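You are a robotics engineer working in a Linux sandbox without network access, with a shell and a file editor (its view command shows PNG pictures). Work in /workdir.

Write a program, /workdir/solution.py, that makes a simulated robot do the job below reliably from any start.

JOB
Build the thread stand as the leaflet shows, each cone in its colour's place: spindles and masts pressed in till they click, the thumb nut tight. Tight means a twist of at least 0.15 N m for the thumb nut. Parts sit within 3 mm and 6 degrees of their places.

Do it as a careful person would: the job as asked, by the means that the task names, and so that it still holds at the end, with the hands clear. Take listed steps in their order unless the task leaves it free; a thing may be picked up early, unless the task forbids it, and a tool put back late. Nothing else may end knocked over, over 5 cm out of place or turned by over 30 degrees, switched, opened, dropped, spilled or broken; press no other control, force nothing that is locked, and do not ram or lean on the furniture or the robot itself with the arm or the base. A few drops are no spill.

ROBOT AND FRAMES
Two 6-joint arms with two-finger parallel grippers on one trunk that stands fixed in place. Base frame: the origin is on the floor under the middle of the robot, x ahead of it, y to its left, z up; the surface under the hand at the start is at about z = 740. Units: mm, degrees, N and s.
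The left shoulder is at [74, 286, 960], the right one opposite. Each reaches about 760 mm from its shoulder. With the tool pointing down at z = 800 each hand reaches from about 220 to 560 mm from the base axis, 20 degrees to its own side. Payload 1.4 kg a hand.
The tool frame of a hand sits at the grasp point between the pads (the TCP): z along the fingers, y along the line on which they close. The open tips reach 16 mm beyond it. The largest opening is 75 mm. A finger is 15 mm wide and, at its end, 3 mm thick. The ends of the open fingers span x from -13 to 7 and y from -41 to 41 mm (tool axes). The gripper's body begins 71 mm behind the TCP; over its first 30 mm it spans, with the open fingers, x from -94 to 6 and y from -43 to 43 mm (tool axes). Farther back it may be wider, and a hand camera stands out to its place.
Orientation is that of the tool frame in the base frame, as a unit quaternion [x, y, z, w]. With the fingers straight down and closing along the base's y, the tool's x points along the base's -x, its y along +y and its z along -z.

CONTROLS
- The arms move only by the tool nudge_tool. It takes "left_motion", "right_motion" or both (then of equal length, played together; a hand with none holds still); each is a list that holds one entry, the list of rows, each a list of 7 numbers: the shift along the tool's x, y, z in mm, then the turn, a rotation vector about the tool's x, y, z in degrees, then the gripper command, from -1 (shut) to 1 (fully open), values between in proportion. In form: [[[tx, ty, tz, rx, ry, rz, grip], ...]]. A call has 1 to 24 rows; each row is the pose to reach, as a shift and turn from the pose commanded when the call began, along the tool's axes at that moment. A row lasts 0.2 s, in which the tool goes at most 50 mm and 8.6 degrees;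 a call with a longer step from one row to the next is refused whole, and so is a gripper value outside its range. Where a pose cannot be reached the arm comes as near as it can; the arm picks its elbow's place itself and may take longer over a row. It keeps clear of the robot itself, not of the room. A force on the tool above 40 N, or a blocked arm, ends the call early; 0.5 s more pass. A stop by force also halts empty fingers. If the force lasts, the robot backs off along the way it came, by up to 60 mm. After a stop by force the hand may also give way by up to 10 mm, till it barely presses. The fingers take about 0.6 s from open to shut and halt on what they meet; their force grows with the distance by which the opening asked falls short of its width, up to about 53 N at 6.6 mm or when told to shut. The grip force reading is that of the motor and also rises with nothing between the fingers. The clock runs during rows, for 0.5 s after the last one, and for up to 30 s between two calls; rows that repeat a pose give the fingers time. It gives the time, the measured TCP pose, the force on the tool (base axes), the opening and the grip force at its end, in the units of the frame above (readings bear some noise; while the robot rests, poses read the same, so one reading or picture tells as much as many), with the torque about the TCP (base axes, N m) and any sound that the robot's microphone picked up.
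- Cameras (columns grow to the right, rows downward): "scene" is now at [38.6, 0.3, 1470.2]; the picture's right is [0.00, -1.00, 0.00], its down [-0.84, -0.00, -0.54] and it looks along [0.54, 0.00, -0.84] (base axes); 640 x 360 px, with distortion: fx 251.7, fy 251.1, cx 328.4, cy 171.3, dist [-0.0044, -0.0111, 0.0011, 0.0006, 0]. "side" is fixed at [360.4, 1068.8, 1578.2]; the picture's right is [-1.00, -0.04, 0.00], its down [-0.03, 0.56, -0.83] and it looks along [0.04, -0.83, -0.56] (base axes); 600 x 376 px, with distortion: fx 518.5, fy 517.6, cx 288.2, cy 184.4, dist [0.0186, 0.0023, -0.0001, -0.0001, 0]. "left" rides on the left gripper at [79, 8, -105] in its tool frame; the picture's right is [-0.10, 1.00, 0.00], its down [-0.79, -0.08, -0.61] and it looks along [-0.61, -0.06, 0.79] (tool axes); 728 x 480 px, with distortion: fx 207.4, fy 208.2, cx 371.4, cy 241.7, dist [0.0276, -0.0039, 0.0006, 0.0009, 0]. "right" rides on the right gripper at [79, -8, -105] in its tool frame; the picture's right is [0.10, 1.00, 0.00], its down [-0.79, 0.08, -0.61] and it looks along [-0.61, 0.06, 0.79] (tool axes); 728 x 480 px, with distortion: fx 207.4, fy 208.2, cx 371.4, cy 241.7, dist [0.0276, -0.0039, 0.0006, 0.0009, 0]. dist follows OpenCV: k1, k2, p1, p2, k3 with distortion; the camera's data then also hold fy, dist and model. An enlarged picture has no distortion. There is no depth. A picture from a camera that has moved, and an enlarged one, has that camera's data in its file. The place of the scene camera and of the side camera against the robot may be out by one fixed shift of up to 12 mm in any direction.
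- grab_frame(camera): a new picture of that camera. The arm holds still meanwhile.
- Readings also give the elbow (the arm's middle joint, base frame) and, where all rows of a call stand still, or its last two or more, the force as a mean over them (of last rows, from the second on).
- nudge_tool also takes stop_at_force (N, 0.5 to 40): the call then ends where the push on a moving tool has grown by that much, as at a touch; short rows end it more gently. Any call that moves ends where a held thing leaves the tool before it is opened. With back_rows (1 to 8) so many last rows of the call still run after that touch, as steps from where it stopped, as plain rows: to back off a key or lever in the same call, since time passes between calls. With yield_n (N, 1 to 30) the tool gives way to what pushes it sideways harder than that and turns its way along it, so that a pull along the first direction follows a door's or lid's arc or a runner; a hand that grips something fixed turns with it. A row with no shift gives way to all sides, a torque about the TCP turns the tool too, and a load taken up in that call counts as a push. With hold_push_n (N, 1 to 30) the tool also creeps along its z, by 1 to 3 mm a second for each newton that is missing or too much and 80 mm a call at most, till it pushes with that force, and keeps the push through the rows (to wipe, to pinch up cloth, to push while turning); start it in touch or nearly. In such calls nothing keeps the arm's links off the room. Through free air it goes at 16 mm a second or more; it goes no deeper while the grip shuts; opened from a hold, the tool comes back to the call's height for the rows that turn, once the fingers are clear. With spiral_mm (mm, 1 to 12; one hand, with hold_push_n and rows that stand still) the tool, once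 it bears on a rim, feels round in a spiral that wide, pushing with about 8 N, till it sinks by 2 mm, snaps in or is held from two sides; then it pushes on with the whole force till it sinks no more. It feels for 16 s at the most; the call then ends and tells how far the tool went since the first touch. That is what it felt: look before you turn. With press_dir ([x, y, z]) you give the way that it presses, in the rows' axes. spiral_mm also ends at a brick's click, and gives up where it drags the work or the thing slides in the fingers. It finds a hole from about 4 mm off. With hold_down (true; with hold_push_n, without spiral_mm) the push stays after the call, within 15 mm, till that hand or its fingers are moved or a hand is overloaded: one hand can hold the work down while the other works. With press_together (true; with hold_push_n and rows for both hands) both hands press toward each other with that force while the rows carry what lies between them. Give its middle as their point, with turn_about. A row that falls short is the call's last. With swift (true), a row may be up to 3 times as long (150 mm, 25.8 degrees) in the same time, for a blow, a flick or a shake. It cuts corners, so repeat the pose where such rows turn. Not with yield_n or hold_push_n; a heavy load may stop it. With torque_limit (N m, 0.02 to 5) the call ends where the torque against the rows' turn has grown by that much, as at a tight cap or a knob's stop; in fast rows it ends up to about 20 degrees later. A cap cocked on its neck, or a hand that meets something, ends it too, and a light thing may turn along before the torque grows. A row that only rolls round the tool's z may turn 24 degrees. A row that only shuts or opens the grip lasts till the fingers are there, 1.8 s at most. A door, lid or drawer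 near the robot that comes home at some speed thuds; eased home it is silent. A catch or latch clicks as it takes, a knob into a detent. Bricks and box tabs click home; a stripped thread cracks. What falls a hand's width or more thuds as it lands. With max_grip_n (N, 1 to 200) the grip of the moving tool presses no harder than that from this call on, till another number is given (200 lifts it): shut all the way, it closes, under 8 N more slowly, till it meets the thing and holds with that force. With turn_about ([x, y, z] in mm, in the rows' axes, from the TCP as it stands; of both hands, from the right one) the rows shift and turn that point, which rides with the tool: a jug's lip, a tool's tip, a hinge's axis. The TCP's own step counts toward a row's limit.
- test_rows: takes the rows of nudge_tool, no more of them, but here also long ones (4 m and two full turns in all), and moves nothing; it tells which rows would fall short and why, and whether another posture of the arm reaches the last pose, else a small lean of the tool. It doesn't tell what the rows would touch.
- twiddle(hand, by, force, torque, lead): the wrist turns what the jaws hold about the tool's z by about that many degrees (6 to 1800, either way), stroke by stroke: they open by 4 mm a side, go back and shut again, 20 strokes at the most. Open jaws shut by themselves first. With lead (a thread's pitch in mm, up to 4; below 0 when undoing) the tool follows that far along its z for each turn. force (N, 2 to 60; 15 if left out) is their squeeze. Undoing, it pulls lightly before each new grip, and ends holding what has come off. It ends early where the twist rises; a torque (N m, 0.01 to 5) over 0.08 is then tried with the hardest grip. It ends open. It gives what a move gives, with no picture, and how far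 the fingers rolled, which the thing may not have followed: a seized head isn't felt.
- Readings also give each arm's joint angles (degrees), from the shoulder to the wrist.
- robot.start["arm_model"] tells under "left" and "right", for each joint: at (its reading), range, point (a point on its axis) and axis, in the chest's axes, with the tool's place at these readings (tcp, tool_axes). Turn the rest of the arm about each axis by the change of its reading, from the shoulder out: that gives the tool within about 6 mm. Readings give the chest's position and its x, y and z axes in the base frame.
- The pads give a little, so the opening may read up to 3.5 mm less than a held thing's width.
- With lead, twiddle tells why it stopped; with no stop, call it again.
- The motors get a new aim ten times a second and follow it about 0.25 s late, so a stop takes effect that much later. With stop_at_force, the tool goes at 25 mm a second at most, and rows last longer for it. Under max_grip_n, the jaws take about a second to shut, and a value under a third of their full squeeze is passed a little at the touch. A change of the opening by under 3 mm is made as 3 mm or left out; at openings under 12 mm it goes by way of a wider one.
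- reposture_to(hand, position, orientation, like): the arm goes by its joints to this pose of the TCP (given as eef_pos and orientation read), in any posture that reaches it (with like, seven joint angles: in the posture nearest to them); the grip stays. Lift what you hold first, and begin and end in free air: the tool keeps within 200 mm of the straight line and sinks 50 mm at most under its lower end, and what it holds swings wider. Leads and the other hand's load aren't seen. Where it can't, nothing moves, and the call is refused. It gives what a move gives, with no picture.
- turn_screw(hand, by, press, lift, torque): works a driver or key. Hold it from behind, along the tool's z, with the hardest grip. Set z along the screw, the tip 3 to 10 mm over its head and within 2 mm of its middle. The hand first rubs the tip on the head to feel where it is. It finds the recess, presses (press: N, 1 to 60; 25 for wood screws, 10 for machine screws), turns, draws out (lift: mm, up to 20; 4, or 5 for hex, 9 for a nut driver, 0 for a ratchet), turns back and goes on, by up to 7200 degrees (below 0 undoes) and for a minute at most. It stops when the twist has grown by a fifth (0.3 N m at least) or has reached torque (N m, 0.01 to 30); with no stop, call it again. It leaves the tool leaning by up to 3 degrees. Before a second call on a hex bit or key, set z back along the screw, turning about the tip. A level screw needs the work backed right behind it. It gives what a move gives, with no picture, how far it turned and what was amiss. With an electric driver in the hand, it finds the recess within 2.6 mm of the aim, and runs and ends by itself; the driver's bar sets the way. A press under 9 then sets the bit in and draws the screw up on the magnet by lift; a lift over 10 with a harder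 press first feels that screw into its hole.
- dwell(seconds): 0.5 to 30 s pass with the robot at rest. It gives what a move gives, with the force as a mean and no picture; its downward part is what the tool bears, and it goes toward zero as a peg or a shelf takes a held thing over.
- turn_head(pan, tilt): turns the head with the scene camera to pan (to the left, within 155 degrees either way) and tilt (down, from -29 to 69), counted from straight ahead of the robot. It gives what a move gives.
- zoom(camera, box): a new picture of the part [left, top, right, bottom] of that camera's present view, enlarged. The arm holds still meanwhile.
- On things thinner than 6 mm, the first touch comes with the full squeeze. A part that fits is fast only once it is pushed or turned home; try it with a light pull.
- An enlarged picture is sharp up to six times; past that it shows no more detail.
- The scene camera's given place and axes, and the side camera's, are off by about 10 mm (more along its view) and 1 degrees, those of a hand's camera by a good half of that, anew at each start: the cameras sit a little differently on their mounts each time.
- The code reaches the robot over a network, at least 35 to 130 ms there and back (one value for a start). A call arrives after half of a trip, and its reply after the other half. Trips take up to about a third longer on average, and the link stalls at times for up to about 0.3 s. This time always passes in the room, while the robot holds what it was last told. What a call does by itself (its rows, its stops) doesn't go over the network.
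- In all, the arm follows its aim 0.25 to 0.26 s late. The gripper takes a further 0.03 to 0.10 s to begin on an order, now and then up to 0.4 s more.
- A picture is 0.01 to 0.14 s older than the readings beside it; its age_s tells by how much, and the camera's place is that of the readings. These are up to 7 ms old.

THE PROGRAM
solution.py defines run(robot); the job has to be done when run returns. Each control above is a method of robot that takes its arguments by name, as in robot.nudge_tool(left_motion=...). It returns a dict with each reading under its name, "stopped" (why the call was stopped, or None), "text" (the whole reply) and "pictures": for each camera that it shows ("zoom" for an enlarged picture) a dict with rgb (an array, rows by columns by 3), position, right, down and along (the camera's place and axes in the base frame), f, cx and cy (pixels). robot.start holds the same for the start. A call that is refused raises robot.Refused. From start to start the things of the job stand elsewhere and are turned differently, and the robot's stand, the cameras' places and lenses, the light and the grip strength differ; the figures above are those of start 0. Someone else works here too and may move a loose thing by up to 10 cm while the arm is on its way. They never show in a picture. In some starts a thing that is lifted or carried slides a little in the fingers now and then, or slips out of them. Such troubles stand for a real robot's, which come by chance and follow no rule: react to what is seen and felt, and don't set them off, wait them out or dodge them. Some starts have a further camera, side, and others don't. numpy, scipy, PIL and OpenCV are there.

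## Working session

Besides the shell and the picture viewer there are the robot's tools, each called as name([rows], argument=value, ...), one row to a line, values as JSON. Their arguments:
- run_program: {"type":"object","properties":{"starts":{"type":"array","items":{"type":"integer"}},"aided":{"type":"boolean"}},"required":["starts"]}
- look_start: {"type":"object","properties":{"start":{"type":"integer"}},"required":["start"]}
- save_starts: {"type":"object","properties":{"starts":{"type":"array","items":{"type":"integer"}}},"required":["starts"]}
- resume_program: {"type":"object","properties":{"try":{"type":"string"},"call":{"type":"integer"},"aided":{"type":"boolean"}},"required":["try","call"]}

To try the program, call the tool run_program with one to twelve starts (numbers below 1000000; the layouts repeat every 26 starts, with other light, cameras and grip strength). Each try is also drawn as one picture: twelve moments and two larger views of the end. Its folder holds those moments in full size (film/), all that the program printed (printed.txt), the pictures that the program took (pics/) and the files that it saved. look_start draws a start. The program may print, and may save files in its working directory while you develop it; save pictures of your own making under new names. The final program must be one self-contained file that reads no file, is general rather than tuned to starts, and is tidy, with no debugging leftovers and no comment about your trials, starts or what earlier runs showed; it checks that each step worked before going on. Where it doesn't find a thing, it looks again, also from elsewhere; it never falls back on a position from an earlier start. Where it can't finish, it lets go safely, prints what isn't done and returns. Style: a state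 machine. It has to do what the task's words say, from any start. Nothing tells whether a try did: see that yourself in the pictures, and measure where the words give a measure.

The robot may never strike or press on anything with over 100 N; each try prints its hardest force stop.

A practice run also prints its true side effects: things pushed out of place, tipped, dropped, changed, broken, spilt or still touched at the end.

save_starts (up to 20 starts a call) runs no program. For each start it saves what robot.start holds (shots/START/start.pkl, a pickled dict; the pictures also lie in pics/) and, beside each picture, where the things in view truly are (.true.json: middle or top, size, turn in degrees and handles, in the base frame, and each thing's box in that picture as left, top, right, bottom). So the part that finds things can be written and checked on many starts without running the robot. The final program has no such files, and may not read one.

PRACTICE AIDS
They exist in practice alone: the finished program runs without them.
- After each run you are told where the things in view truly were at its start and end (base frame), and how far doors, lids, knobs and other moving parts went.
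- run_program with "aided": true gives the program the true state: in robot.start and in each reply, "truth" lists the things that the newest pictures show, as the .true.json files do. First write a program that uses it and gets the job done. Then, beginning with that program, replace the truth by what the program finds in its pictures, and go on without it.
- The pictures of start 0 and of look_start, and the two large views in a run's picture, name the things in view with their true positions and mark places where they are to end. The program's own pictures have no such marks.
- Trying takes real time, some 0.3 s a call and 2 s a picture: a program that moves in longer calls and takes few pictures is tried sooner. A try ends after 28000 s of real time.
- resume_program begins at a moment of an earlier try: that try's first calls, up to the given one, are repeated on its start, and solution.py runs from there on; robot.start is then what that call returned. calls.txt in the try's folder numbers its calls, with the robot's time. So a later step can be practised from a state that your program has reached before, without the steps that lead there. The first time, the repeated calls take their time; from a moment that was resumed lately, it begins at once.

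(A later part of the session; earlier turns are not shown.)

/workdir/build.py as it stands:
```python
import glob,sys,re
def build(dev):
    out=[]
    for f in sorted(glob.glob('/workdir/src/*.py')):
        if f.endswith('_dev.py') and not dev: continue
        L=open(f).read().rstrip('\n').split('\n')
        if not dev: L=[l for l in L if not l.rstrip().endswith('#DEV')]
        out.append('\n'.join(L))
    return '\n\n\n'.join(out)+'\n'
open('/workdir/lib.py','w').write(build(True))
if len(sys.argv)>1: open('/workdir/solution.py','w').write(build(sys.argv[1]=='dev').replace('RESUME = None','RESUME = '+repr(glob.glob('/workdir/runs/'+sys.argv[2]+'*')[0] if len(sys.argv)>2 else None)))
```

```bash
cd /workdir; cat src/60_steps.py; cat src/25_parts.py
```

```text
# ---------------------------------------------------------------- handling

class Lost(Setback):
    """A part is not where it was thought to be."""

    def __init__(self, part, why='is not where it was last seen'):
        super().__init__(f'the {part.name} {why}')
        self.part = part


EASY_REACH = 597.0
FLEX, RAKE_HEIGHT = 0.4, 4.5
RESTING = (spread((4, 4, 2.5), (3, 3, 4)), spread((9, 9, 4), (7, 7, 10)))
SEATED = (spread((1.2, 1.2, 3), (2, 2, 1.5)), spread((2, 2, 12), (4, 4, 5)))


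def nearest_tool(part, pose, grip, like):
    """The tool's pose with this grip on the part at this pose, spun as its symmetry allows to be most like another."""
    kind = KINDS[part.kind]
    tools = pose @ (spin(np.arange(360.0)) if kind.round else kind.spins) @ grip
    return tools[np.argmax((tools[:, :3, :3] * like[:3, :3]).sum((1, 2)))]


def clasp(arm):
    """Sets the load squarely between the fingers; returns the doubts that remain, as it may slide and pivot there."""
    part, tool = arm.load, arm.tool.pose
    ideal = nearest_tool(part, part.pose, arm.hold, tool)
    slid = inv(tool) @ ideal
    kept = frame(about(1, rotvec(slid[:3, :3])[1]), slid[:3, 3] * (1, 0, 1))
    part.pose = tool @ kept @ inv(ideal) @ part.pose
    R, rock = tool[:3, :3], 2.0 if KINDS[part.kind].round else 0.4
    G = np.block([[R, np.cross(R.T, part.at - tool[:3, 3]).T * np.pi / 180], [0 * R, R]])
    spun = np.r_[0, 0, 0, part.axis] * 4 * (part.kind == 'holder')
    return [G @ spread((slide, 0.7, slide), (rock, pivot, rock)) @ G.T + np.outer(spun, spun)
            for slide, pivot in ((2, 3), (6, 10))]


def measure(world, views, part, doubts):
    """Corrects a part's pose by the views and tells whether they show it.

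    It is sought close to where it is expected, then more widely, and a held part also lower down, where it may have slid.
    """
    close, wide = doubts
    slides = (10, 20) if any(arm.load is part for arm in world.arms) else ()
    before, found = part.local, []
    for slide, stages in [(0, [close]), (0, [wide, close])] + [(slide, [close]) for slide in slides]:
        part.local = before
        part.pose = moved(part.pose, -EZ * slide)
        for doubt in stages:
            world.gauge(views, part, doubt, 0.0)
        support, count = world.fit(views, [part], {part: close}).support()
        found.append((count * (support - (0.41 if found else 0.35)), support * (count >= 12), part.local))
    _, support, pose = max(found, key=by_score)
    say('measured', part.kind, [round(f[1], 2) for f in found], int(np.argmax([f[0] for f in found])))  #DEV
    part.local = pose  #DEV
    dev_fit(part.kind, world.fit(views, [part], {part: close}))  #DEV
    part.local = pose if support >= 0.5 else before
    return support >= 0.5


def sight(world, part, arms, points, doubts):
    """Pictures of the points by these arms correct the cameras' poses and the part's."""
    views = [arm.camera.closeup(points, 25) for arm in arms]
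    dev_sight(world, part, arms, doubts)  #DEV
    if not world.locate(views):
        world.locate([arm.camera.whole() for arm in arms] + views, tries=4)
    return measure(world, views, part, doubts)


def come_near(world, reach):
    """Takes the open hand to where its approach begins."""
    reach.arm.set_gap(reach.gap)
    world.approach(reach.arm, moved(reach.tool, reach.standoff))


def close_on(body, reach):
    """Brings the open hand round a body that has just been sighted, and grips it."""
    arm = reach.arm
    tool = nearest_tool(body, body.pose, reach.grip, reach.tool)
    off = change(reach.tool, tool)
    say('grip', body.kind, desc(reach), 'shift', off)  #DEV
    if norm(off[:3]) > 10 or norm(off[3:]) > 10:
        raise Setback(f'the {body.kind} lies otherwise than planned for')
    arm.way_out = moved(tool, reach.standoff)
    near = moved(tool, reach.standoff * 0.6)
    arm.missed.append(reach.tool)
    arm.follow(np.vstack([arm.line(near), arm.line(tool, near)]), 14.0)
    arm.settle(tool, within=1.3, tries=3)
    if norm(arm.miss(tool, arm.tool.at)) > 9:
        arm.relax()
        raise Setback(f'something keeps the hand from the {body.kind}')
    arm.shut(KINDS[body.kind].force)
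    say('gap', arm.gap, 'miss', change(tool, arm.tool.pose))  #DEV
    if not -5 < arm.gap - reach.width < 4.5:
        arm.open(reach.gap)
        raise Setback(f'the grip on the {body.kind} missed')
    arm.missed.clear()


def take(world, move):
    """Looks at the part from close by, grips it and lifts it."""
    part, arm = move.part, move.taking.arm
    come_near(world, move.taking)
    if not sight(world, part, [arm], part.corners, RESTING):
        raise Lost(part)
    close_on(part, move.taking)
    part.attach(arm.eye)
    part.sunk, arm.load, arm.hold = 0.0, part, move.taking.grip
    arm.way_out = moved(arm.tool.pose, move.source.rise)
    arm.withdraw()


class Descent:
    """The way of a held part straight down to its place (a Body)."""

    def __init__(self, world, place, reach):
        self.world, self.place, self.reach = world, place, reach
        self.arm, self.part = reach.arm, reach.arm.load
        self.kind = KINDS[self.part.kind]

    @property
    def height(self):
        return self.part.at[2] - self.place.at[2]

    def tool_at(self, height):
        grip = inv(self.part.pose) @ self.arm.tool.pose
        return nearest_tool(self.part, moved(self.place.pose, EZ * height), grip, self.reach.tool)

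    def hover(self, height):
        """Carries the part to this height over its place; where there is room, it comes from above."""
        world, arm = self.world, self.arm
        above = self.tool_at(height + 15)
        q = arm.model.solve(above)
        if norm(change(arm.tool.pose, above)[:2]) > 10 and slack(q) > 3 and world.room_at(arm, q)[0] > 5:
            world.approach(arm, above)
        world.approach(arm, self.tool_at(height))

    def line_up(self):
        """Lines the part up by sight, just over the hole or the pin that it goes on."""
        world, arm, kind, part = self.world, self.arm, self.kind, self.part
        self.hover(kind.lead + 10)
        entry = apply(self.place.pose, [(0, 0, kind.lead + z) for z in (1, 3, 5)])
        eyes, ahead = [arm], unit((entry[0] - arm.eye.at) * (1, 1, 0))
        flanks = part.at - 2 * EZ + np.outer((-11, 11), ahead)
        if kind.within < 1.8 and world.watch(world.other(arm), np.vstack([entry, flanks]), across=ahead):
            eyes.append(world.other(arm))
        for _ in range(3):
            if not sight(world, part, eyes, np.vstack([entry, part.corners]), clasp(arm)):
                raise Setback(f'the {part.name} cannot be made out in the hand')
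            off = change(arm.tool.pose, self.tool_at(kind.lead + 2.5))
            arm.way_out = self.tool_at(kind.lead + 10)
            arm.settle(self.tool_at(kind.lead + 2.5), part.at, kind.within * 0.7, 5)
            say('aligned', len(eyes), off, change(self.place.pose, part.pose))  #DEV
            if norm(off[:2]) < 6 and norm(off[3:]) < 4:
                break
        world.park(world.other(arm))

    def push(self, heights, force, offsets=None, twists=None):
        """A row for each height, with a straight downward force and, if given, sideways offsets and twists."""
        arm, count = self.arm, len(heights)
        offsets = np.zeros((count, 3)) if offsets is None else offsets
        twists = np.zeros(count) if twists is None else twists
        tool, pivot = self.tool_at(0), self.place.at
        poses = [moved(turned(tool, EZ * t, pivot), EZ * h + d) for h, d, t in zip(heights, offsets, twists)]
        arm.drive(arm.model.solve(np.array(poses)), arm.strain(arm.q, offsets * 0.08 - EZ * force, self.part.at))
        say('push', force, round(heights[-1], 1), norm(offsets, axis=1).max().round(1), change(self.place.pose, self.part.pose), arm.read('ft_force'))  #DEV

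    def circle(self, inner, outer):
        t = np.linspace(0, 1, 23)
        radius = inner + (outer - inner) * t
        twists = 0 * t if self.kind.round else radius * np.sin(t * 2 * np.pi)
        self.push(np.full(len(t), self.height), 1.5, heading(t * 1080) * radius[:, None], twists)

    def feel(self, level, near):
        """Works the part down to this height with a light push, circling ever wider where it sticks too high."""
        radii, start = [0, 2, 3.5, 5], self.height
        stuck = 0
        while self.height > level + 0.4 and stuck < len(radii):
            before = self.height
            if stuck:
                self.circle(*radii[stuck - 1:stuck + 1])
            else:
                step = min(np.clip(start - before, 3, 22), max(before - level - 3, 0.5))
                self.push(np.linspace(before, before - step, int(step / 5) + 3), 0.9)
            stuck = 0 if before - self.height > 2 else stuck + 1
            if stuck and self.height < level + near:
                break
        return self.height < level + near

    def press(self, snapped):
        """Pushes harder and harder till the part snaps in."""
        arm, posture, point = self.arm, self.arm.q, self.part.at
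        self.world.base_play = BASE_PUSHED
        with contextlib.suppress(Setback):
            for force in (8, 13, 18, 23, 28, 33):
                if not snapped():
                    arm.lean(posture, -EZ * force, point)
                    say('press', force, arm.read('ft_force'), change(self.place.pose, self.part.pose))  #DEV
        arm.lean(posture, -EZ * 0.5, point)
        return snapped()

    def insert(self):
        """Lines the part up and lowers it home; the hand still holds it afterwards."""
        arm, kind, heard = self.arm, self.kind, len(self.arm.link.heard)

        def snapped():
            return any('snap' in sound or 'click' in sound for sound in arm.link.heard[heard:])

        self.line_up()
        arm.glide(self.tool_at(kind.lead - 2.5), 3.0, free=False)
        if kind.free < kind.lead - 5:
            arm.glide(self.tool_at(max(kind.free, self.reach.drop)), 10.0, free=False)
        say('glided', change(self.place.pose, self.part.pose))  #DEV
        home = self.feel(max(self.reach.drop, kind.level), kind.near) and (not kind.snaps or self.press(snapped))
        arm.relax()
        if not home:
            arm.missed.append(self.reach.tool)
            self.world.base_play = BASE_PUSHED
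            raise Setback(f'the {self.part.name} does not go into its place')

    def put_down(self):
        """Sets the part down gently."""
        self.hover(20)
        seen = sight(self.world, self.part, [self.arm], self.part.corners, clasp(self.arm))
        self.arm.way_out = self.tool_at(20)
        self.arm.settle(self.tool_at(4 + self.reach.drop if seen else 10), self.part.at, 2.0, 2)
        self.push(np.linspace(self.height, (self.reach.drop or -1.5) if seen else 6, 5), 0.8)
        self.arm.relax()

    def release(self, height=0.0):
        """Lets the part go; it is taken to rest this high over its place, spun as it was held."""
        arm, part = self.arm, self.part
        spun = bearing((inv(self.place.pose) @ part.pose)[:3, 0])
        spun -= 0 if self.kind.round else wrap(spun, 360 / len(self.kind.spins))
        part.attach(None)
        part.pose = moved(self.place.pose @ spin(spun), EZ * height)
        arm.load, arm.way_out = None, moved(arm.tool.pose, self.reach.standoff)
        arm.open(self.reach.gap)
        arm.withdraw()


def new_target(world, move, start_afresh):
    """Finds a way to put down the held part as it now sits in the fingers: in its seat, or in a spare place."""
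    seated = move.seat and seat_site(world, move.part, move.seat).best()
    for may_lie in (False, True) if start_afresh or not seated else ():
        for site in sorted(spare_sites(world, move.part, may_lie), key=lambda site: site.price.min()):
            if site.best():
                move.target, move.putting, move.seat = site, site.best(), None
                return
    move.putting = seated or move.putting


def rakes(world, arm, dish):
    """Free ways on which the arm can draw the dish nearer, the best first, each with the tool's first pose and its stroke."""
    outward, distance = bearing(dish.at - arm.root), norm((dish.at - arm.root)[:2])
    others = [b for b in world.things() if b is not dish and (b is not world.mat or dish.at[2] < MAT_TOP - 4)]
    ways = heading(outward + 180 + np.arange(-60, 61, 15))[:, None] * np.arange(4, 52, 2)[:, None]
    free = np.cumprod([clearance(dish.at + level(circle(29), 5) + line[:, None], 0.0, others) > 1 for line in ways], axis=1)
    gain = free * (distance - norm((dish.at + ways - arm.root)[..., :2], axis=2) - 0.3 * norm(ways, axis=2))
    azimuth, pitch, roll, inset = grid(outward + np.array([-8, 0, 8]), range(25, 46, 5), range(-90, 91, 15), range(0, 17, 4))
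    R, balls = aimed(azimuth, pitch, roll), arm.hand_balls(0)[:2 * len(FINGER_BALLS)]
    undersides = balls[:, :3] @ R.transpose(0, 2, 1) - np.outer(balls[:, 3], EZ)
    lowest = undersides[np.arange(len(R)), undersides[..., 2].argmin(1)]
    for line in [k for k in np.argsort(-gain.max(1)) if gain[k].max() > 2]:
        way = ways[line, gain[line].argmax()]
        offsets = np.outer(inset, unit(way)) + EZ * RAKE_HEIGHT - lowest
        placed = undersides + offsets[:, None]
        play = 27 - ((norm(placed[..., :2], axis=2) + balls[:, 3]) * (placed[..., 2] < 12)).max(1)
        strokes = way + np.outer(np.clip(play, 0, 10), unit(way))
        tools = np.stack([frame(R, dish.at + offsets + d) for d in (0, EZ * 30, strokes / 2, strokes)])
        q = arm.model.solve(tools)
        room = slack(q).min(0)
        price = 20 / (np.maximum(room, 0) + 3) + (roll / 90) ** 2 + 12 / np.maximum(play, 1) + (45 - pitch) / 15
        for k in np.argsort(price):
            if room[k] > 0 and play[k] > 2.5 and world.room_at(arm, q[:, k], 0, but=[dish]).min() > 2:
                say('rakes', azimuth[k] - outward, pitch[k], roll[k], inset[k], play[k], room[k])  #DEV
                yield way, tools[0, k], strokes[k]


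def rake(world, dish):
    """Draws a dish nearer that lies too far off for a grip, with the shut fingers in it."""
    arm = min(world.arms, key=lambda arm: norm(arm.root - dish.at))
    world.park(world.other(arm))
    way, tool, stroke = next(rakes(world, arm, dish), [None] * 3)
    if way is None:
        raise Lost(dish, 'is out of reach')
    arm.set_gap(40)
    world.approach(arm, moved(tool, EZ * 30))
    planned = dish.at
    if not sight(world, dish, [arm], dish.corners, RESTING):
        raise Lost(dish)
    tool = moved(tool, dish.at - planned)
    say('rake', way, tool[:3, :3].ravel(), dish.at - planned)  #DEV
    arm.open(0.0)
    arm.way_out = moved(tool, EZ * 30)
    if not arm.settle(moved(tool, EZ * 9), within=2.0, tries=4):
        raise Setback('the fingers do not get over the dish')
    for goal in (tool, moved(tool, stroke)):
        path = arm.paced(np.vstack([arm.q, arm.line(goal)]), 3.0)
        arm.way_out = moved(goal, EZ * 30)
        arm.drive(path, arm.strain(path[-1], -EZ * 0.7, dish.at))
        say('raked', change(goal, arm.tool.pose), arm.read('ft_force'))  #DEV
    dish.pose = moved(dish.pose, way)
    arm.glide(moved(arm.tool.pose, EZ * 2 - unit(way) * 7), 4.0, free=False)
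    arm.way_out = moved(arm.tool.pose, EZ * 35)
    arm.withdraw()


def base_shift(world):
    """The shift that brings the top of the mast within easy reach of an arm; None if it is so already."""
    base = world.base
    ways = np.transpose(grid(range(0, -41, -5), range(-30, 31, 10), 0))
    ways = ways[norm(ways, axis=1) <= 41]
    masts = apply(base.pose, (SOCKET_X, 0, 0)) + np.vstack([np.zeros(3), ways])
    distances = np.array([norm((masts - arm.root)[:, :2], axis=1) for arm in world.arms])
    say('mast distance', distances[:, 0])  #DEV
    if distances[:, 0].min() < EASY_REACH + 8:
        return None
    stock = np.mean([body.at for body in world.fixtures] or [base.at], axis=0)
    distance = distances[np.argmin(distances[:, 0] + [norm(arm.root - stock) / 10 for arm in world.arms])]
    rim = apply(base.pose, base.shape.edges[::8, :3] * (1, 1, 0) + (0, 0, 5))
    others = [b for b in world.things() if b not in (base, world.mat)]
    room = np.min([clearance(rim + ways[:, None] * share, 0.0, others) for share in (0.5, 1)], axis=0)
    price = np.maximum(distance[1:] - EASY_REACH, 0) + np.maximum(22 - room, 0) * 0.6 + np.abs(ways) @ (0.05, 0.15, 0)
    way = ways[np.argmin(np.where(room > 4, price, np.inf))]
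    return way if way.any() else None


def draw_base(world, way):
    """Slides the empty base along the mat by its socket."""
    base = world.base
    reach = Site(world, base, base.pose).best()
    if not reach:
        raise Setback('the base cannot be gripped')
    arm, corners = reach.arm, apply(base.pose, base.shape.tips)
    come_near(world, reach)
    world.locate([arm.camera.closeup(corners, 20)])
    close_on(base, reach)
    start, pose, force, gone = arm.tool.pose, base.pose, 5.0, 0.0
    world.base_play = spread((6, 6, 0.01), (0.01, 0.01, 4))
    while gone < norm(way) - 3 and force < 25:
        goal = arm.model.solve(moved(start, unit(way) * min(gone + 5, norm(way))))
        arm.lean(goal, unit(way) * force, arm.tool.at)
        before, gone = gone, (arm.tool.at - start[:3, 3]) @ unit(way) - FLEX * force
        force += 2.0 * (gone - before < 3)
        say('draw', force, gone, change(start, arm.tool.pose), arm.read('ft_force'))  #DEV
    arm.relax()
    arm.relax()
    base.pose = moved(pose, (arm.tool.at - start[:3, 3]) * (1, 1, 0))
    arm.way_out = moved(arm.tool.pose, reach.standoff)
    arm.open(reach.gap)
    arm.withdraw()
    if not world.locate([arm.camera.whole()]):
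        raise Setback('the base is not where it was drawn to')
# ---------------------------------------------------------------- the things of the job

TABLE_TOP, MAT_TOP = 740.0, 749.0
MAT_HALF = np.array([159.8, 420.0])
PLATE_TOP, SOCKET_X, SOCKET_TOP, PITCH_Y = 19.2, 67.0, 44.5, 85.0
LEAFLET_FACE = frame(about(1, -60), (0, 0, 3))

# The leaflet's steps: for each part, its name and its place in the base's axes.
ROW = (0, PITCH_Y, -PITCH_Y)
LEAFLET = [
    [('spindle', (0, y, 6)) for y in ROW],
    [('dish', (0, y, 20)) for y in ROW],
    [('holder', (0, y, 24)) for y in ROW],
    [(f'{colour} cone', (0, y, 24)) for colour, y in zip(('pink', 'navy', 'yellow'), ROW)],
    [('black mast', (SOCKET_X, 0, 23))],
    [('silver mast', (SOCKET_X, 0, 133))],
    [('guide', (SOCKET_X, 0, 245))],
    [('collar', (SOCKET_X, 0, 261))],
    [('nut', (SOCKET_X, 0, 269))],
]


def mat_shape():
    x, y = MAT_HALF
    return Shape(2.5).rim(rectangle(-x, x, -y, y), 0, hole=True).box(-x, x, -y, y, -9, 0)


def base_shape():
    shape = Shape().prism(rectangle(-39.1, 89.8, -130, 130, 20), 0, PLATE_TOP, foot=False)
    shape.prism(square(31.0, SOCKET_X), PLATE_TOP, SOCKET_TOP, foot=False)
    for y in (-PITCH_Y, 0, PITCH_Y):
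        shape.rim(circle(4.2, (0, y), 20), PLATE_TOP, hole=True)
    return shape.rim(square(12.55, SOCKET_X), SOCKET_TOP, hole=True)


def spindle_shape():
    shape = Shape().drum(0, 1.9, 3, 3.9, top=False).drum(3, 3.9, 14, 3.9, False, False).drum(14, 6.8, 17, 6.8)
    return shape.drum(17, 3.9, 95, 3.9, False, False).drum(95, 3.9, 99, 1.7, False)


def dish_shape():
    shape = Shape().drum(0, 27.1, 1.9, 29.1, top=False, full=False).drum(1.9, 29.1, 11, 29.1, full=False)
    shape.wall(2, 11, 27, 29).rim(circle(27), 11, hole=True).bore(7.5, 0, 4)
    return shape.solid(np.vstack([level(circle(27, count=16), z) for z in (0, 4)]))


def holder_shape():
    shape = Shape().drum(0, 7.9, 45, 7.9, False, False).bore(4.5, 0, 45)
    profile = np.array([[17.2, 0], [13.7, 41], [10.85, 45]])
    for k in range(8):
        out, side = heading(45 * k), heading(45 * k + 90)
        ridge = np.outer(profile[:, 0], out) + np.outer(profile[:, 1], EZ)
        for way in (-side, side):
            shape.edge(out * 8 + way * 1.2, ridge[0] + way * 1.2, way)
            shape.edge(ridge[0] + way * 1.2, ridge[1] + way * 1.2, way, out)
            shape.edge(ridge[1] + way * 1.2, ridge[2] + way * 1.2, way, unit(out + EZ))
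        if k < 4:
            shape.solid(np.vstack([r + way * 1.2 for r in (ridge, ridge * (-1, -1, 1)) for way in (-side, side)]))
    return shape


def cone_shape():
    shape = Shape().drum(0, 20.1, 8, 19.6, top=False).drum(8.7, 27.7, 96, 19.6).rim(circle(18.6), 0, -1, True)
    return shape.drum(98, 12.4, 105, 11.9, False).rim(circle(10.3), 105, hole=True)


def black_shape():
    shape = Shape().prism(square(12), 0, 22.5, top=False).prism(square(17.7), 22.3, 132)
    return shape.rim(square(12.6), 132, hole=True)


def silver_shape():
    shape = Shape().prism(square(12), 0, 22.5, top=False).prism(square(15.7), 22.3, 111.8)
    shape.prism(square(10), 111.7, 123, False, False).box(-4, 4, -4, 4, 123, 128)
    return shape.drum(128, 2.8, 146.7, 2.8, False, False).drum(146.7, 2.8, 148, 2, False)


def guide_shape():
    shape = Shape().prism(square(23.5), 0, 15.8).rim(square(10.8), 15.8, hole=True)
    shape.prism(rectangle(-76, -58, -97.8, 97.8), 0, 9.8).prism(rectangle(-60, -10, -7.6, 7.6), 0, 9.8)
    for y in (-PITCH_Y, 0, PITCH_Y):
        shape.rim(circle(5.8, (-SOCKET_X, y), 20), 11, hole=True)
    return shape


def nut_shape():
    shape = Shape().drum(0, 7.4, 2.9, 7.4, top=False).drum(2.9, 12.6, 14, 12.6, False, False, False)
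    return shape.prism(circle(11.7), 2.9, 14).bore(3.2, 0, 14)


def leaflet_shape():
    face = apply(LEAFLET_FACE, level(rectangle(0, 300, -211, 211), 0))
    shape = Shape(4.0).solid(np.vstack([face, face * (1, 1, 0)]))
    for a, b in zip(face, np.roll(face, -1, 0)):
        shape.edge(a, b, LEAFLET_FACE[:3, 2])
    return shape


def finger_shape(side):
    """A finger, with its inner face on y = 0."""
    tip = [(x, t, 15.6) for x in (-5, 6.3) for t in (0, 2.2)]
    waist = [(x, t, -13) for x in (-30, 6.5) for t in (0, 7)]
    root = [(x, t, z) for x, z in ((-65, -50), (6, -50), (-80, -70), (6, -70)) for t in (0, 24)]
    shape = Shape().solid(np.array(tip + waist) * (1, side, 1)).solid(np.array(waist + root) * (1, side, 1))
    for a, b in (((-4.33, -0.43, 15), (-40.5, 1.38, -25)), ((6.3, 2.09, 14.5), (6.54, 6.82, -12.8)),
                 ((6.54, 6.82, -12.8), (6.04, 23.1, -50)), ((5.3, 0.3, 15.6), (5.3, 2.5, 15.6))):
        shape.edge(np.multiply(a, (1, side, 1)), np.multiply(b, (1, side, 1)), EX)
    return shape


SHAPES = {
    'table': Shape().box(-100, 1200, -1200, 1200, -100, 0),
    'trunk': Shape().box(-200, 183, -420, 420, 600, 915).box(-100, 120, -370, 370, 900, 1080).box(-100, 70, -70, 70, 900, 1600),
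    'mat': mat_shape(),
    'leaflet': leaflet_shape(),
    'spindle block': Shape().prism(square(24.7), 0, 17.8),
    'mast block': Shape().prism(square(28.4), 0, 24.5),
    'peg': Shape().drum(0, 7, 8, 7, top=False),
    'base': base_shape(),
    'spindle': spindle_shape(),
    'dish': dish_shape(),
    'holder': holder_shape(),
    'cone': cone_shape(),
    'black mast': black_shape(),
    'silver mast': silver_shape(),
    'guide': guide_shape(),
    'collar': Shape().drum(0.3, 10.9, 7.65, 10.9).bore(3.8, 0, 8),
    'nut': nut_shape(),
    'finger': finger_shape(1),
    'thumb': finger_shape(-1),
    'palm': Shape().box(-94, 6, -43, 43, -101, -66).box(-76, -12, -32, 32, -205, -101),
    'lens': Shape().box(-14, 14, -14, 14, -25, 2),
}


class Part(Body):
    """A part to be fitted; `sunk` is how far it must rise to come free."""

    def __init__(self, name, pose, sunk=0.0, parent=None):
        super().__init__('cone' if name.endswith('cone') else name, pose, parent)
        self.name = name
        self.sunk = sunk
        self.seat = None
        self.onward = []

    @property
    def corners(self):
        return apply(self.pose, self.shape.beads)


class Seat(Part):
    """The place of a part in the stand, and the leaflet's step that fills it."""

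    def __init__(self, step, name, place, base):
        super().__init__(name, shift(*place), parent=base)
        self.step = step
```

```bash
cd /workdir; cat src/70_machine.py; cat src/55_plan.py
```

```text
# ---------------------------------------------------------------- the state machine

PATIENCE = 20


class Job:
    """Each state is a method that does its work, checks it and returns the next state; a setback leads to `recover`."""

    def __init__(self, robot):
        self.world = World(Link(robot))
        self.seats = []
        self.uncalibrated = list(self.world.arms)
        self.move = None
        self.fallback = self.orient
        self.surveyed = self.base_drawn = False
        self.twist = None
        self.progress = self.tries = 0
        self.trouble = None

    def run(self, state):
        while state:
            dev_state(self, state)  #DEV
            try:
                state = state()
            except Exception as trouble:
                dev_trouble(trouble)  #DEV
                self.trouble = trouble
                self.tries += 1
                state = self.recover if self.tries < PATIENCE else self.give_up

    def open_seats(self):
        """The empty places of the first step that is not complete."""
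        filled = [part.seat for part in self.world.fitted()]
        empty = [seat for seat in self.seats if seat not in filled]
        return [seat for seat in empty if seat.step == empty[0].step]

    def wanted(self):
        return [part for name in dict.fromkeys(s.name for s in self.open_seats()) for part in self.world.loose(name)]

    def park(self):
        for arm in self.world.arms:
            self.world.park(arm)

    def orient(self):
        world = self.world
        self.park()
        survey(world, aim_head(world, (0, 8, -8)[self.tries % 3]))
        self.seats = [Seat(k, name, place, world.base) for k, step in enumerate(LEAFLET) for name, place in step]
        self.surveyed = True
        return self.calibrate

    def calibrate(self):
        self.fallback = self.calibrate
        while self.uncalibrated:
            calibrate(self.world, self.uncalibrated[0])
            self.uncalibrated.pop(0)
        return self.choose

    def survey(self):
        self.fallback = self.survey
        self.park()
        survey(self.world, self.world.head.mosaic(OVERVIEW))
        self.surveyed = True
        return self.choose

    def search(self):
        self.fallback = self.survey
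        name = self.open_seats()[0].name
        if not search(self.world, name):
            self.tries += 4
            raise Setback(f'no {name} was found')
        return self.choose

    def choose(self):
        world, seats = self.world, self.open_seats()
        self.fallback = self.choose
        if not seats:
            return self.finish if self.twist else self.screw
        if not self.surveyed and not (self.wanted() and undisturbed(world)):
            return self.survey
        if not self.wanted():
            return self.search
        if not self.base_drawn and not world.fitted():
            return self.draw_base
        self.tries += 1
        if self.tries > PATIENCE:
            return self.give_up
        for part in self.wanted():
            world.surface(part)
        self.move = next(filter(None, (plan(world, self.wanted(), seat) for seat in seats)), None)
        return self.take if self.move else self.make_room

    def draw_base(self):
        way = base_shift(self.world) if self.tries < 3 else None
        if way is not None:
            self.fallback, self.surveyed = self.survey, False
            draw_base(self.world, way)
        self.base_drawn = True
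        return self.choose

    def make_room(self):
        """No wanted part can be gripped: a neighbour has to go first, or the part must come nearer."""
        self.fallback, self.surveyed = self.survey, False
        parts = self.wanted()
        self.move = plan_clearing(self.world, parts, self.open_seats())
        if self.move:
            return self.take
        if parts[0].kind != 'dish':
            raise Lost(parts[0], 'cannot be gripped where it seems to lie')
        rake(self.world, parts[0])
        return self.survey

    def take(self):
        self.fallback, self.surveyed = self.choose, False
        say('MOVE', self.move.part.name, self.move.part.at, round(angle(self.move.part.axis, EZ)), desc(self.move.taking), '->', 'seat' if self.move.seat else self.move.target.pose[:3, 3], desc(self.move.putting))  #DEV
        take(self.world, self.move)
        return self.carry

    def carry(self):
        """Sees how the part sits in the fingers, and plans anew if that is not as meant."""
        move = self.move
        arm, part = move.taking.arm, move.part
        seen = measure(self.world, [arm.camera.closeup(part.corners, 25)], part, clasp(arm))
        slid = change(nearest_tool(part, part.pose, move.putting.grip, arm.tool.pose), arm.tool.pose)
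        say('in hand', seen, slid, arm.gap)  #DEV
        move.attempts += 1
        if move.attempts > 2 or norm(slid[:3]) > 5 or norm(slid[3:]) > 6 or not seen:
            patience = 8 if KINDS[part.kind].snaps else 3 if seen else 1
            new_target(self.world, move, start_afresh=move.attempts > patience)
        return self.insert if move.seat else self.stage

    def stage(self):
        part = self.move.part
        descent = Descent(self.world, Body(part.kind, self.move.target.pose), self.move.putting)
        descent.put_down()
        descent.release()
        part.onward = self.move.onward
        if not sight(self.world, part, [descent.arm], part.corners, RESTING):
            raise Lost(part)
        return self.choose

    def insert(self):
        descent = Descent(self.world, self.move.seat, self.move.putting)
        descent.insert()
        self.fallback = self.check
        descent.release(descent.kind.proud)
        return self.check

    def check(self):
        """Looks whether the part sits in its place; if it does not, it is taken again."""
        world, part, seat = self.world, self.move.part, self.move.seat
        kind, nominal = KINDS[part.kind], inv(seat.pose) @ part.pose
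        self.fallback = self.choose
        seen = sight(world, part, [self.move.taking.arm], part.corners, SEATED)
        off = part.at - seat.at
        say('SEATED', part.name, seen, off, round(angle(part.axis, EZ), 1), 'yaw', round(bearing((inv(seat.pose) @ part.pose)[:3, 0]), 1), world.link.reading['time'], dev_truth(part))  #DEV
        if kind.snaps:
            part.pose = seat.pose @ nominal
        elif norm(off[:2]) > 4.5 or off[2] > kind.proud + 2 or angle(part.axis, EZ) > (8 if kind.proud else 3.5):
            part.sunk = max(kind.lead - off[2], 0)
            raise Setback(f'the {part.name} does not sit in its place')
        part.attach(world.base)
        part.seat = seat
        if len(world.fitted()) > self.progress:
            self.progress, self.tries = len(world.fitted()), 0
        return self.choose if seen else self.survey

    def screw(self):
        self.fallback = self.survey
        screwing = Screwing(self.world, next(part for part in self.world.fitted() if part.kind == 'nut'))
        screwing.begin()
        screwing.run_down()
        self.twist = screwing.tighten()
        screwing.end()
        return self.survey

    def recover(self):
        """Frees the hands, sees what they still hold, and picks the work up again."""
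        world, trouble = self.world, self.trouble
        print(f'Trying again, because {trouble}.')
        world.link.call('dwell', seconds=1.0)
        if isinstance(trouble, Lost) and trouble.part in world.parts:
            world.parts.remove(trouble.part)
            world.phantoms.append(trouble.part)
            misled = sum(p.name == trouble.part.name for p in world.phantoms)
            self.fallback = self.survey if misled % 3 else self.search
        for arm in world.arms:
            if arm.load and arm.gap < max(0.4 * self.move.taking.width, self.move.taking.width - 14):
                world.parts.remove(arm.load)
                arm.load, self.fallback = None, self.survey
            if not arm.load and arm.grip == -1:
                arm.open(opening(arm.gap))
            arm.withdraw()
        return self.carry if any(arm.load for arm in world.arms) else self.fallback

    def finish(self):
        self.park()
        print(f'The thread stand is built, and its nut is tight at {self.twist:.2f} N m.')

    def give_up(self):
        """Puts down what is held, clears the hands away and tells what is left to do."""
        for arm in self.world.arms:
                if arm.load:
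                    move = self.move
                    move.target, move.putting, move.seat = move.source, move.taking, None
                    arm.withdraw()
                    new_target(self.world, move, start_afresh=True)
                    self.stage()
                arm.load = None
                arm.open(opening(arm.gap))
                arm.withdraw()
                self.world.park(arm)
        undone = [name for step in LEAFLET for name, _ in step]
        for part in self.world.fitted():
            undone.remove(part.name)
        print(f'Stopped because {self.trouble or "the work made no headway"}.')
        print(f'Not fitted: {", ".join(undone) or "nothing"}. The nut is {"tight" if self.twist else "not tight"}.')


def run(robot):
    if dev_run(robot): return  #DEV
    job = Job(robot)
    job.run(job.orient)
# ---------------------------------------------------------------- choosing grips

def lying(foot_radius, top_radius, length):
    """The pose of a tapered part on its side."""
    slope = np.degrees(np.arctan2(foot_radius - top_radius, length))
    return frame(about(1, 90 + slope), (0, 0, foot_radius * np.cos(np.radians(slope))))


def capsized(height):
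    return frame(about(1, 180), (0, 0, height))


class Kind:
    """How parts of one kind are held, how they may rest, and how they go into their places.

    A hold is a point on the part, the bearing from which the fingers come, the part's width there,
    the point between the fingers that meets it, and a price.
    """

    def __init__(self, name, turn, holds, pitch, force, rests, lead, within,
                 free=99.0, level=0.0, near=3.5, drop=0.0, proud=0.0, snaps=False):
        self.name = name
        self.spins = spin(np.arange(0, 360, turn))
        self.round = turn < 90
        self.holds, self.pitch, self.force, self.rests = holds, pitch, force, rests
        self.lead, self.within, self.free, self.level, self.near = lead, within, free, level, near
        self.drop, self.proud, self.snaps = drop, proud, snaps

    def grips(self):
        """Tool poses in the part's axes, their widths and their prices."""
        part, found = [Body(self.name, np.eye(4))], []
        for point, azimuth, width, pad, price in self.holds:
            pitch = self.pitch + np.r_[-180:180:7.5, -10, -5, -2.5]
            R = aimed(azimuth, pitch)
            tools = frame(R, np.subtract(point, R @ np.array(pad, float)))
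            finger = FINGER_BALLS + (0, width / 2 + 7, 0, 0)
            balls = np.vstack([finger, finger * (1, -1, 1, 1), PALM_BALLS, (84, 0, -111, 28)])
            free = clearance(apply(tools, balls[:, :3]), balls[:, 3], part) > 1
            prices = price + np.minimum(((pitch - self.pitch) / 22) ** 2, 5)
            found += [(t, width, p) for t, p in zip(tools[free], prices[free])]
        return tuple(np.array(x) for x in zip(*found))


FLAT = np.eye(4)
DEEP, MIDWAY, TIP = (-2, 0, 2), (0, 0, 7), (2, 0, 11)
GUIDE_HOLDS = [(point, azimuth + way, width, pad, price) for way in (0, 180) for point, azimuth, width, pad, price in (
    ((0, 0, 11), 0, 23.5, MIDWAY, 0), ((0, 0, 4.5), 0, 23.5, MIDWAY, 6), ((-30, 0, 8), 0, 15.2, TIP, 1.5),
    ((-SOCKET_X, -30, 8), 90, 18, TIP, 2.5), ((-SOCKET_X, 30, 8), 90, 18, TIP, 2.5),
    ((-SOCKET_X, -30, 3), 90, 18, TIP, 8), ((-SOCKET_X, 30, 3), 90, 18, TIP, 8))]
KINDS = {kind.name: kind for kind in (
    Kind('base', 360, [((SOCKET_X, 0, 36), 0, 31, MIDWAY, 0)], pitch=50, force=200, rests=[FLAT], lead=0, within=2.0),
    Kind('spindle', 10, [((0, 0, 52), 0, 8, DEEP, 0), ((0, 0, 52), 0, 8, (3, 0, 13), 3)],
         pitch=50, force=200, rests=[frame(about(1, 92), (0, 0, 7.3))], lead=14, within=1.1, level=2, snaps=True),
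    Kind('dish', 10, [((0, 0, 8.5), 0, 58, TIP, 0), ((-7, 0, 8.5), 0, 57, TIP, 4), ((0, 0, 3), 0, 58, TIP, 12)],
         pitch=45, force=20, rests=[FLAT, capsized(11), lying(29, 29, 11)], lead=86, within=2.0, free=2.5, near=1.0),
    Kind('holder', 11.25, [((0, 0, 32), 0, 29, DEEP, 0), ((0, 0, 30), 0, 28, MIDWAY, 1.5), ((0, 0, 28), 0, 28, TIP, 5)],
         pitch=45, force=40, rests=[FLAT, lying(15.9, 12.6, 40), capsized(45)], lead=82, within=1.5, near=20, drop=24),
    Kind('cone', 10, [((0, 0, 72), 0, 44, DEEP, 0), ((0, 0, 55), 0, 47, DEEP, 1), ((0, 0, 86), 0, 42, MIDWAY, 2),
                      ((0, 0, 60), 0, 46, TIP, 4), ((0, 0, 20), 0, 53, (1, 0, 9), 6)],
         pitch=40, force=25, rests=[FLAT, lying(27.9, 19.6, 96)], lead=82, within=2.5, free=0, near=10, drop=6),
    Kind('black mast', 90, [((0, 0, 118), 0, 18, DEEP, 0), ((0, 0, 122), 0, 18, MIDWAY, 1), ((0, 0, 80), 0, 18, TIP, 3)],
         pitch=42, force=200, rests=[frame(about(1, 90), (0, 0, 9))], lead=22.5, within=1.0, level=2, snaps=True),
    Kind('silver mast', 90, [((0, 0, 55), 0, 16, DEEP, 0), ((0, 0, 80), 0, 16, DEEP, 1), ((0, 0, 65), 0, 16, TIP, 3)],
         pitch=42, force=200, rests=[frame(about(1, 90), (0, 0, 8))], lead=22.5, within=1.0, level=2, snaps=True),
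    Kind('guide', 360, GUIDE_HOLDS,
         pitch=45, force=40, rests=[FLAT, frame(about(1, 184), (0, 0, 15.8)), frame(about(1, -90), (0, 0, 76))],
         lead=37, within=1.0, near=2, proud=1),
    Kind('collar', 10, [((0, 0, 5.5), 0, 22, TIP, 0), ((0, 0, 6), 0, 22, (3, 0, 13), 2)],
         pitch=45, force=25, rests=[FLAT, lying(11, 11, 8)], lead=20.5, within=0.7, near=4, drop=6, proud=2),
    Kind('nut', 10, [((0, 0, 10.5), 0, 25, (1, 0, 9), 0), ((0, 0, 6), 0, 25, TIP, 12)],
         pitch=45, force=25, rests=[FLAT, lying(12.3, 12.3, 14), capsized(14)], lead=12.5, within=0.7,
         level=7.5, near=2.5, proud=8),
)}


def opening(width, play=22):
    return min(OPEN, width + play)


class Reach:
    """One checked way to hold a part at a site: by which arm and grip, how wide open, and from where the hand comes."""

    def __init__(self, arm, grip, width, gap, tool, standoff, drop=0.0, price=0.0):
        self.arm, self.grip, self.width, self.gap, self.tool = arm, grip, width, gap, tool
        self.standoff, self.drop, self.price = standoff, drop, price


class Site:
    """A pose of a part, and the price of each way (arm and grip) to hold it there.

    The part leaves or enters the site straight from above. A part in a hand keeps its present grip.
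    """

    def __init__(self, world, part, pose, lift=0.0, drop=0.0):
        self.world, self.part, self.pose, self.drop = world, part, pose, drop
        self.rise = EZ * (max(lift, 10) + 10)
        kind = KINDS[part.kind]
        self.grips, self.widths, prices = kind.grips
        holder = next((arm for arm in world.arms if arm.load is part), None)
        if holder:
            self.grips, self.widths, prices = (inv(part.pose) @ holder.tool.pose)[None], [holder.gap + 1], np.zeros(1)
        self.tools = pose @ kind.spins @ self.grips[:, None]
        self.prices = np.concatenate([self.estimate(arm) + (prices[:, None] / 2 if holder in (None, arm) else np.inf)
                                      for arm in world.arms])
        self.price = self.prices.min(1)
        self.reaches = {}

    def estimate(self, arm):
        tools = self.tools
        outward = unit((self.pose[:3, 3] - arm.root) * (1, 1, 0))
        likely = ((tools[..., 2, 2] < 0.05) & (np.abs(tools[..., 2, 1]) < 0.62) & (tools[..., :3, 2] @ outward > -0.6)
                  & (apply(tools, arm.model.mount()[:3, 3])[..., 2] > TABLE_TOP + 12))
        prices = np.full(tools.shape[:2], np.inf)
        if likely.any():
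            q = arm.model.solve(np.stack([tools[likely], moved(tools[likely], self.rise)]))
            room = slack(q).min(0)
            price = (8 / (np.maximum(room, 0) + 2) + ((q[0, :, 4] - 90) / 60) ** 2 + (q[0, :, 5] / 130) ** 2
                     + (tools[likely][:, 2, 1] / 0.4) ** 2 + (np.maximum(36 - q[1, :, 2], 0) / 8) ** 2)
            prices[likely] = np.where(room > 0, price, np.inf)
        for tool in arm.missed:
            prices += 10 * (norm(tools[..., :3, 3] - tool[:3, 3], axis=-1) + angle(tools[..., :3, 2], tool[:3, 2]) / 2 < 18)
        return prices

    def check(self, way):
        """Looks for a free approach for this way of holding, and settles its price."""
        arm, grip = self.world.arms[way // len(self.grips)], way % len(self.grips)
        spins = [k for k in np.argsort(self.prices[way]) if np.isfinite(self.prices[way, k])][:14]
        best = None
        for k in spins:
            if best and self.prices[way, k] >= best.price:
                break
            reach = self.approach(arm, grip, self.tools[grip, k], self.prices[way, k])
            if reach and (not best or reach.price < best.price):
                best = reach
        self.reaches[way] = best
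        self.price[way] = best.price if best else np.inf

    def best(self):
        """The cheapest way that has a free approach, or None."""
        while np.isfinite(self.price.min()) and self.price.argmin() not in self.reaches:
            self.check(self.price.argmin())
        return self.reaches.get(self.price.argmin())

    def approach(self, arm, grip, tool, price):
        width = self.widths[grip]
        rest = self.world.obstacles(arm, [self.part])
        floors = [b for b in rest if b.kind in ('table', 'mat', 'base')]
        rest = [b for b in rest if b not in floors and b.kind != 'clutter']

        def room(tools, gap, extra=()):
            q = arm.model.solve(np.array(tools))
            if slack(q).min() < 0:
                return -1.0
            balls = arm.balls(q, gap)
            if clearance(*balls, floors).min() < 0.4:
                return -1.0
            return clearance(*balls, [*rest, *extra]).min()

        way_up = room([moved(tool, self.rise * t) for t in (0.5, 1)], width)
        for play, drop in itertools.product((22, 12), np.arange(0, self.drop + 1, 3)) if way_up > 1.5 else ():
            low, gap = moved(tool, unit(self.rise) * drop), opening(width, play)
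            around = room([low], gap)
            if around > 1.5:
                break
        else:
            return None
        itself = [Body(self.part.kind, self.pose)]
        for standoff in (-45 * tool[:3, 2], 40 * unit(EZ - tool[:3, 2]), 40 * EZ, -45 * unit(tool[:3, 2] * (1, 1, 0))):
            way_in = room([moved(low, standoff * t) for t in (0.25, 0.5, 0.75, 1)], gap, itself)
            if way_in > 1.5:
                centres, radii = arm.balls(arm.model.solve(np.array([low, moved(low, standoff / 2)])), gap)
                bulk = slice(2 * len(FINGER_BALLS), None)
                brush = 2 * max(4 - clearance(centres, radii, self.world.clutter).min(), 0)
                graze = max(8 - clearance(centres[:, bulk], radii[bulk], [self.world.base]).min(), 0)
                price += 6 / min(way_up, around, way_in) + drop / 8 + brush + graze + (22 - play) / 4
                return Reach(arm, self.grips[grip], width, gap, tool, standoff, drop, price)
        return None


def cheapest_chain(sites):
    """The ways and sites that take a part from the first site to the second; None if there are none."""
    count = len(sites)
    for _ in range(900):
        prices = np.array([site.price for site in sites]) + 4
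        graph = np.full((count + prices.shape[1],) * 2, np.inf)
        graph[:count, count:], graph[count:, :count] = prices, prices.T
        length, after = dijkstra(graph, indices=1, return_predecessors=True)
        if not np.isfinite(length[0]):
            return None
        chain = [0]
        while chain[-1] != 1:
            chain.append(after[chain[-1]])
        links = [(sites[min(pair)], max(pair) - count) for pair in zip(chain, chain[1:])]
        unchecked = [(site, way) for site, way in links if way not in site.reaches]
        if not unchecked:
            return [(site, site.reaches[way]) for site, way in links]
        for site, way in unchecked:
            site.check(way)
    return None


def spare_sites(world, part, may_lie=False):
    """Free places within easy reach where the part could be put down for a new grip; if it may, also on its side."""
    kind, draw = KINDS[part.kind], world.dice.uniform
    others = [b for b in world.things() if b not in (part, world.mat)]
    front = world.mat.at[0] - MAT_HALF[0]
    poses = [pose for pose in part.onward if clearance(apply(pose, part.shape.beads)[None], 0.0, others)[0] > 8]
    steepest = np.inf if part.axis[2] < -0.9 else 120 if may_lie or kind.snaps or part.axis[2] < 0.9 else 30
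    for rest in [rest for rest in kind.rests if angle(rest[:3, 2], EZ) < steepest]:
        spots = np.c_[draw(front + 25, 620, 700), draw(-560, 560, 700), np.full(700, MAT_TOP)]
        tried = frame(about(2, draw(0, 360, 700)), spots) @ frame(p=-apply(rest, part.shape.ball[0]) * (1, 1, 0)) @ rest
        beads = apply(tried, part.shape.beads)
        beyond = world.off_mat(beads)[0]
        tried[beyond.min(1) > 0, 2, 3] -= MAT_TOP - TABLE_TOP
        beside = (beyond.min(1) > 12) & (beyond.max(1) < 130) & (beads[..., 0].min(1) > front + 5)
        flat = (beyond.max(1) < -5) | beside
        room = clearance(beads, 0.0, others, 60.0)
        distance = norm(np.abs(spots[:, :2]) - ROOT[:2], axis=1)
        order = np.argsort(np.abs(distance - 380) / 4 - room + draw(0, 25, 700))
        share = 14 if kind.round and rest is FLAT else 90
        poses += [tried[k] for k in order if flat[k] and room[k] > 14][:share]
    return [Site(world, part, pose, drop=6 if part.parent else 0) for pose in poses]


def seat_site(world, part, seat):
    kind = KINDS[part.kind]
    return Site(world, part, seat.pose, kind.lead, kind.drop)


class Move:
    """A part's next move: how it is taken, and where and how it is put. Without a seat it is only put down."""

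    def __init__(self, part, chain, seat):
        self.part = part
        (self.source, self.taking), (self.target, self.putting) = chain[:2]
        self.seat = seat if len(chain) == 2 else None
        self.price = sum(reach.price + 4 for _, reach in chain)
        self.onward = [site.pose for site, _ in chain[3:-1:2]]
        self.attempts = 0


def plan(world, parts, seat):
    """The cheapest move that brings one of the parts to the seat, or nearer to it; None if there is none."""
    ends = [[Site(world, part, part.pose, part.sunk), seat_site(world, part, seat)] for part in parts if part.name == seat.name]
    moves = []
    for draws, good_enough in ((0, 0), (1, 21), (2, np.inf), (4, np.inf)):
        for source, target in ends:
            if source.best() and not any(move.price < good_enough for move in moves):
                spares = [site for _ in range(draws) for site in spare_sites(world, source.part)]
                chain = cheapest_chain([source, target, *spares])
                moves += [Move(source.part, chain, seat)] if chain else []
    return min(moves, key=lambda move: move.price, default=None)


def plan_clearing(world, parts, seats):
    """A move that takes away a loose neighbour which keeps one of the parts from these seats, or None."""
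    for part in parts:
        for neighbour in sorted(world.loose(), key=lambda p: norm(p.middle - part.middle))[1:4]:
            without = copy.copy(world)
            without.parts = [p for p in world.parts if p is not neighbour]
            if not any(plan(without, [part], seat) for seat in seats):
                continue
            source = Site(world, neighbour, neighbour.pose, neighbour.sunk)
            for site in spare_sites(world, neighbour):
                chain = norm(site.pose[:3, 3] - part.middle) > 150 and cheapest_chain([source, site])
                if chain:
                    return Move(neighbour, chain, None)
    return None
```

```bash
cd /workdir; python3 build.py dev; ls runs | tail -14; ls runs/045_start304; cat runs/045_start304/printed.txt; cat dg.sh seg.sh
```

```text
044_start272
044_start298
045_start249
045_start253
045_start300
045_start301
045_start302
045_start303
045_start304
045_start305
045_start306
045_start307
045_start308
045_start309
calls.txt
film
film.png
pics
printed.txt
solution.py
Trying again, because the dish lies otherwise than planned for.
Trying again, because the right arm was stopped: stopped in row 5 (right hand): the held thing left the tool; the commanded pose is now the measured one.
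Trying again, because the right arm was stopped: stopped in row 8 (right hand): the held thing left the tool; the commanded pose is now the measured one.
Trying again, because the guide does not go into its place.
Trying again, because the guide does not go into its place.
Trying again, because the guide does not go into its place.
Trying again, because the right arm was stopped: stopped in row 7 (right hand): the held thing left the tool; the commanded pose is now the measured one.
Stopped because the right arm was stopped: stopped in row 7 (right hand): the held thing left the tool; the commanded pose is now the measured one.
Not fitted: guide, collar, nut. The nut is not tight.
#!/bin/bash
# digest: dg.sh RUN [extra regex]
for r in $(ls -d runs/$1*); do echo "=== $r"; grep -E "STATE (search|make_room|give_up|draw_base)|TROUBLE|END|Traceback${2:+|$2}" $r/say.txt | cut -c1-${W:-170}; done
#!/bin/bash
awk -F'[][]' -v a=$2 -v b=$3 '{n=$2+0; if (n>=a && n<=b) print}' runs/$1/say.txt | grep -v -E "TEXT [a-z_]* stops so far: .$|${X:-\] fit|spot|gone|glance}" | cut -c1-${W:-180}
```

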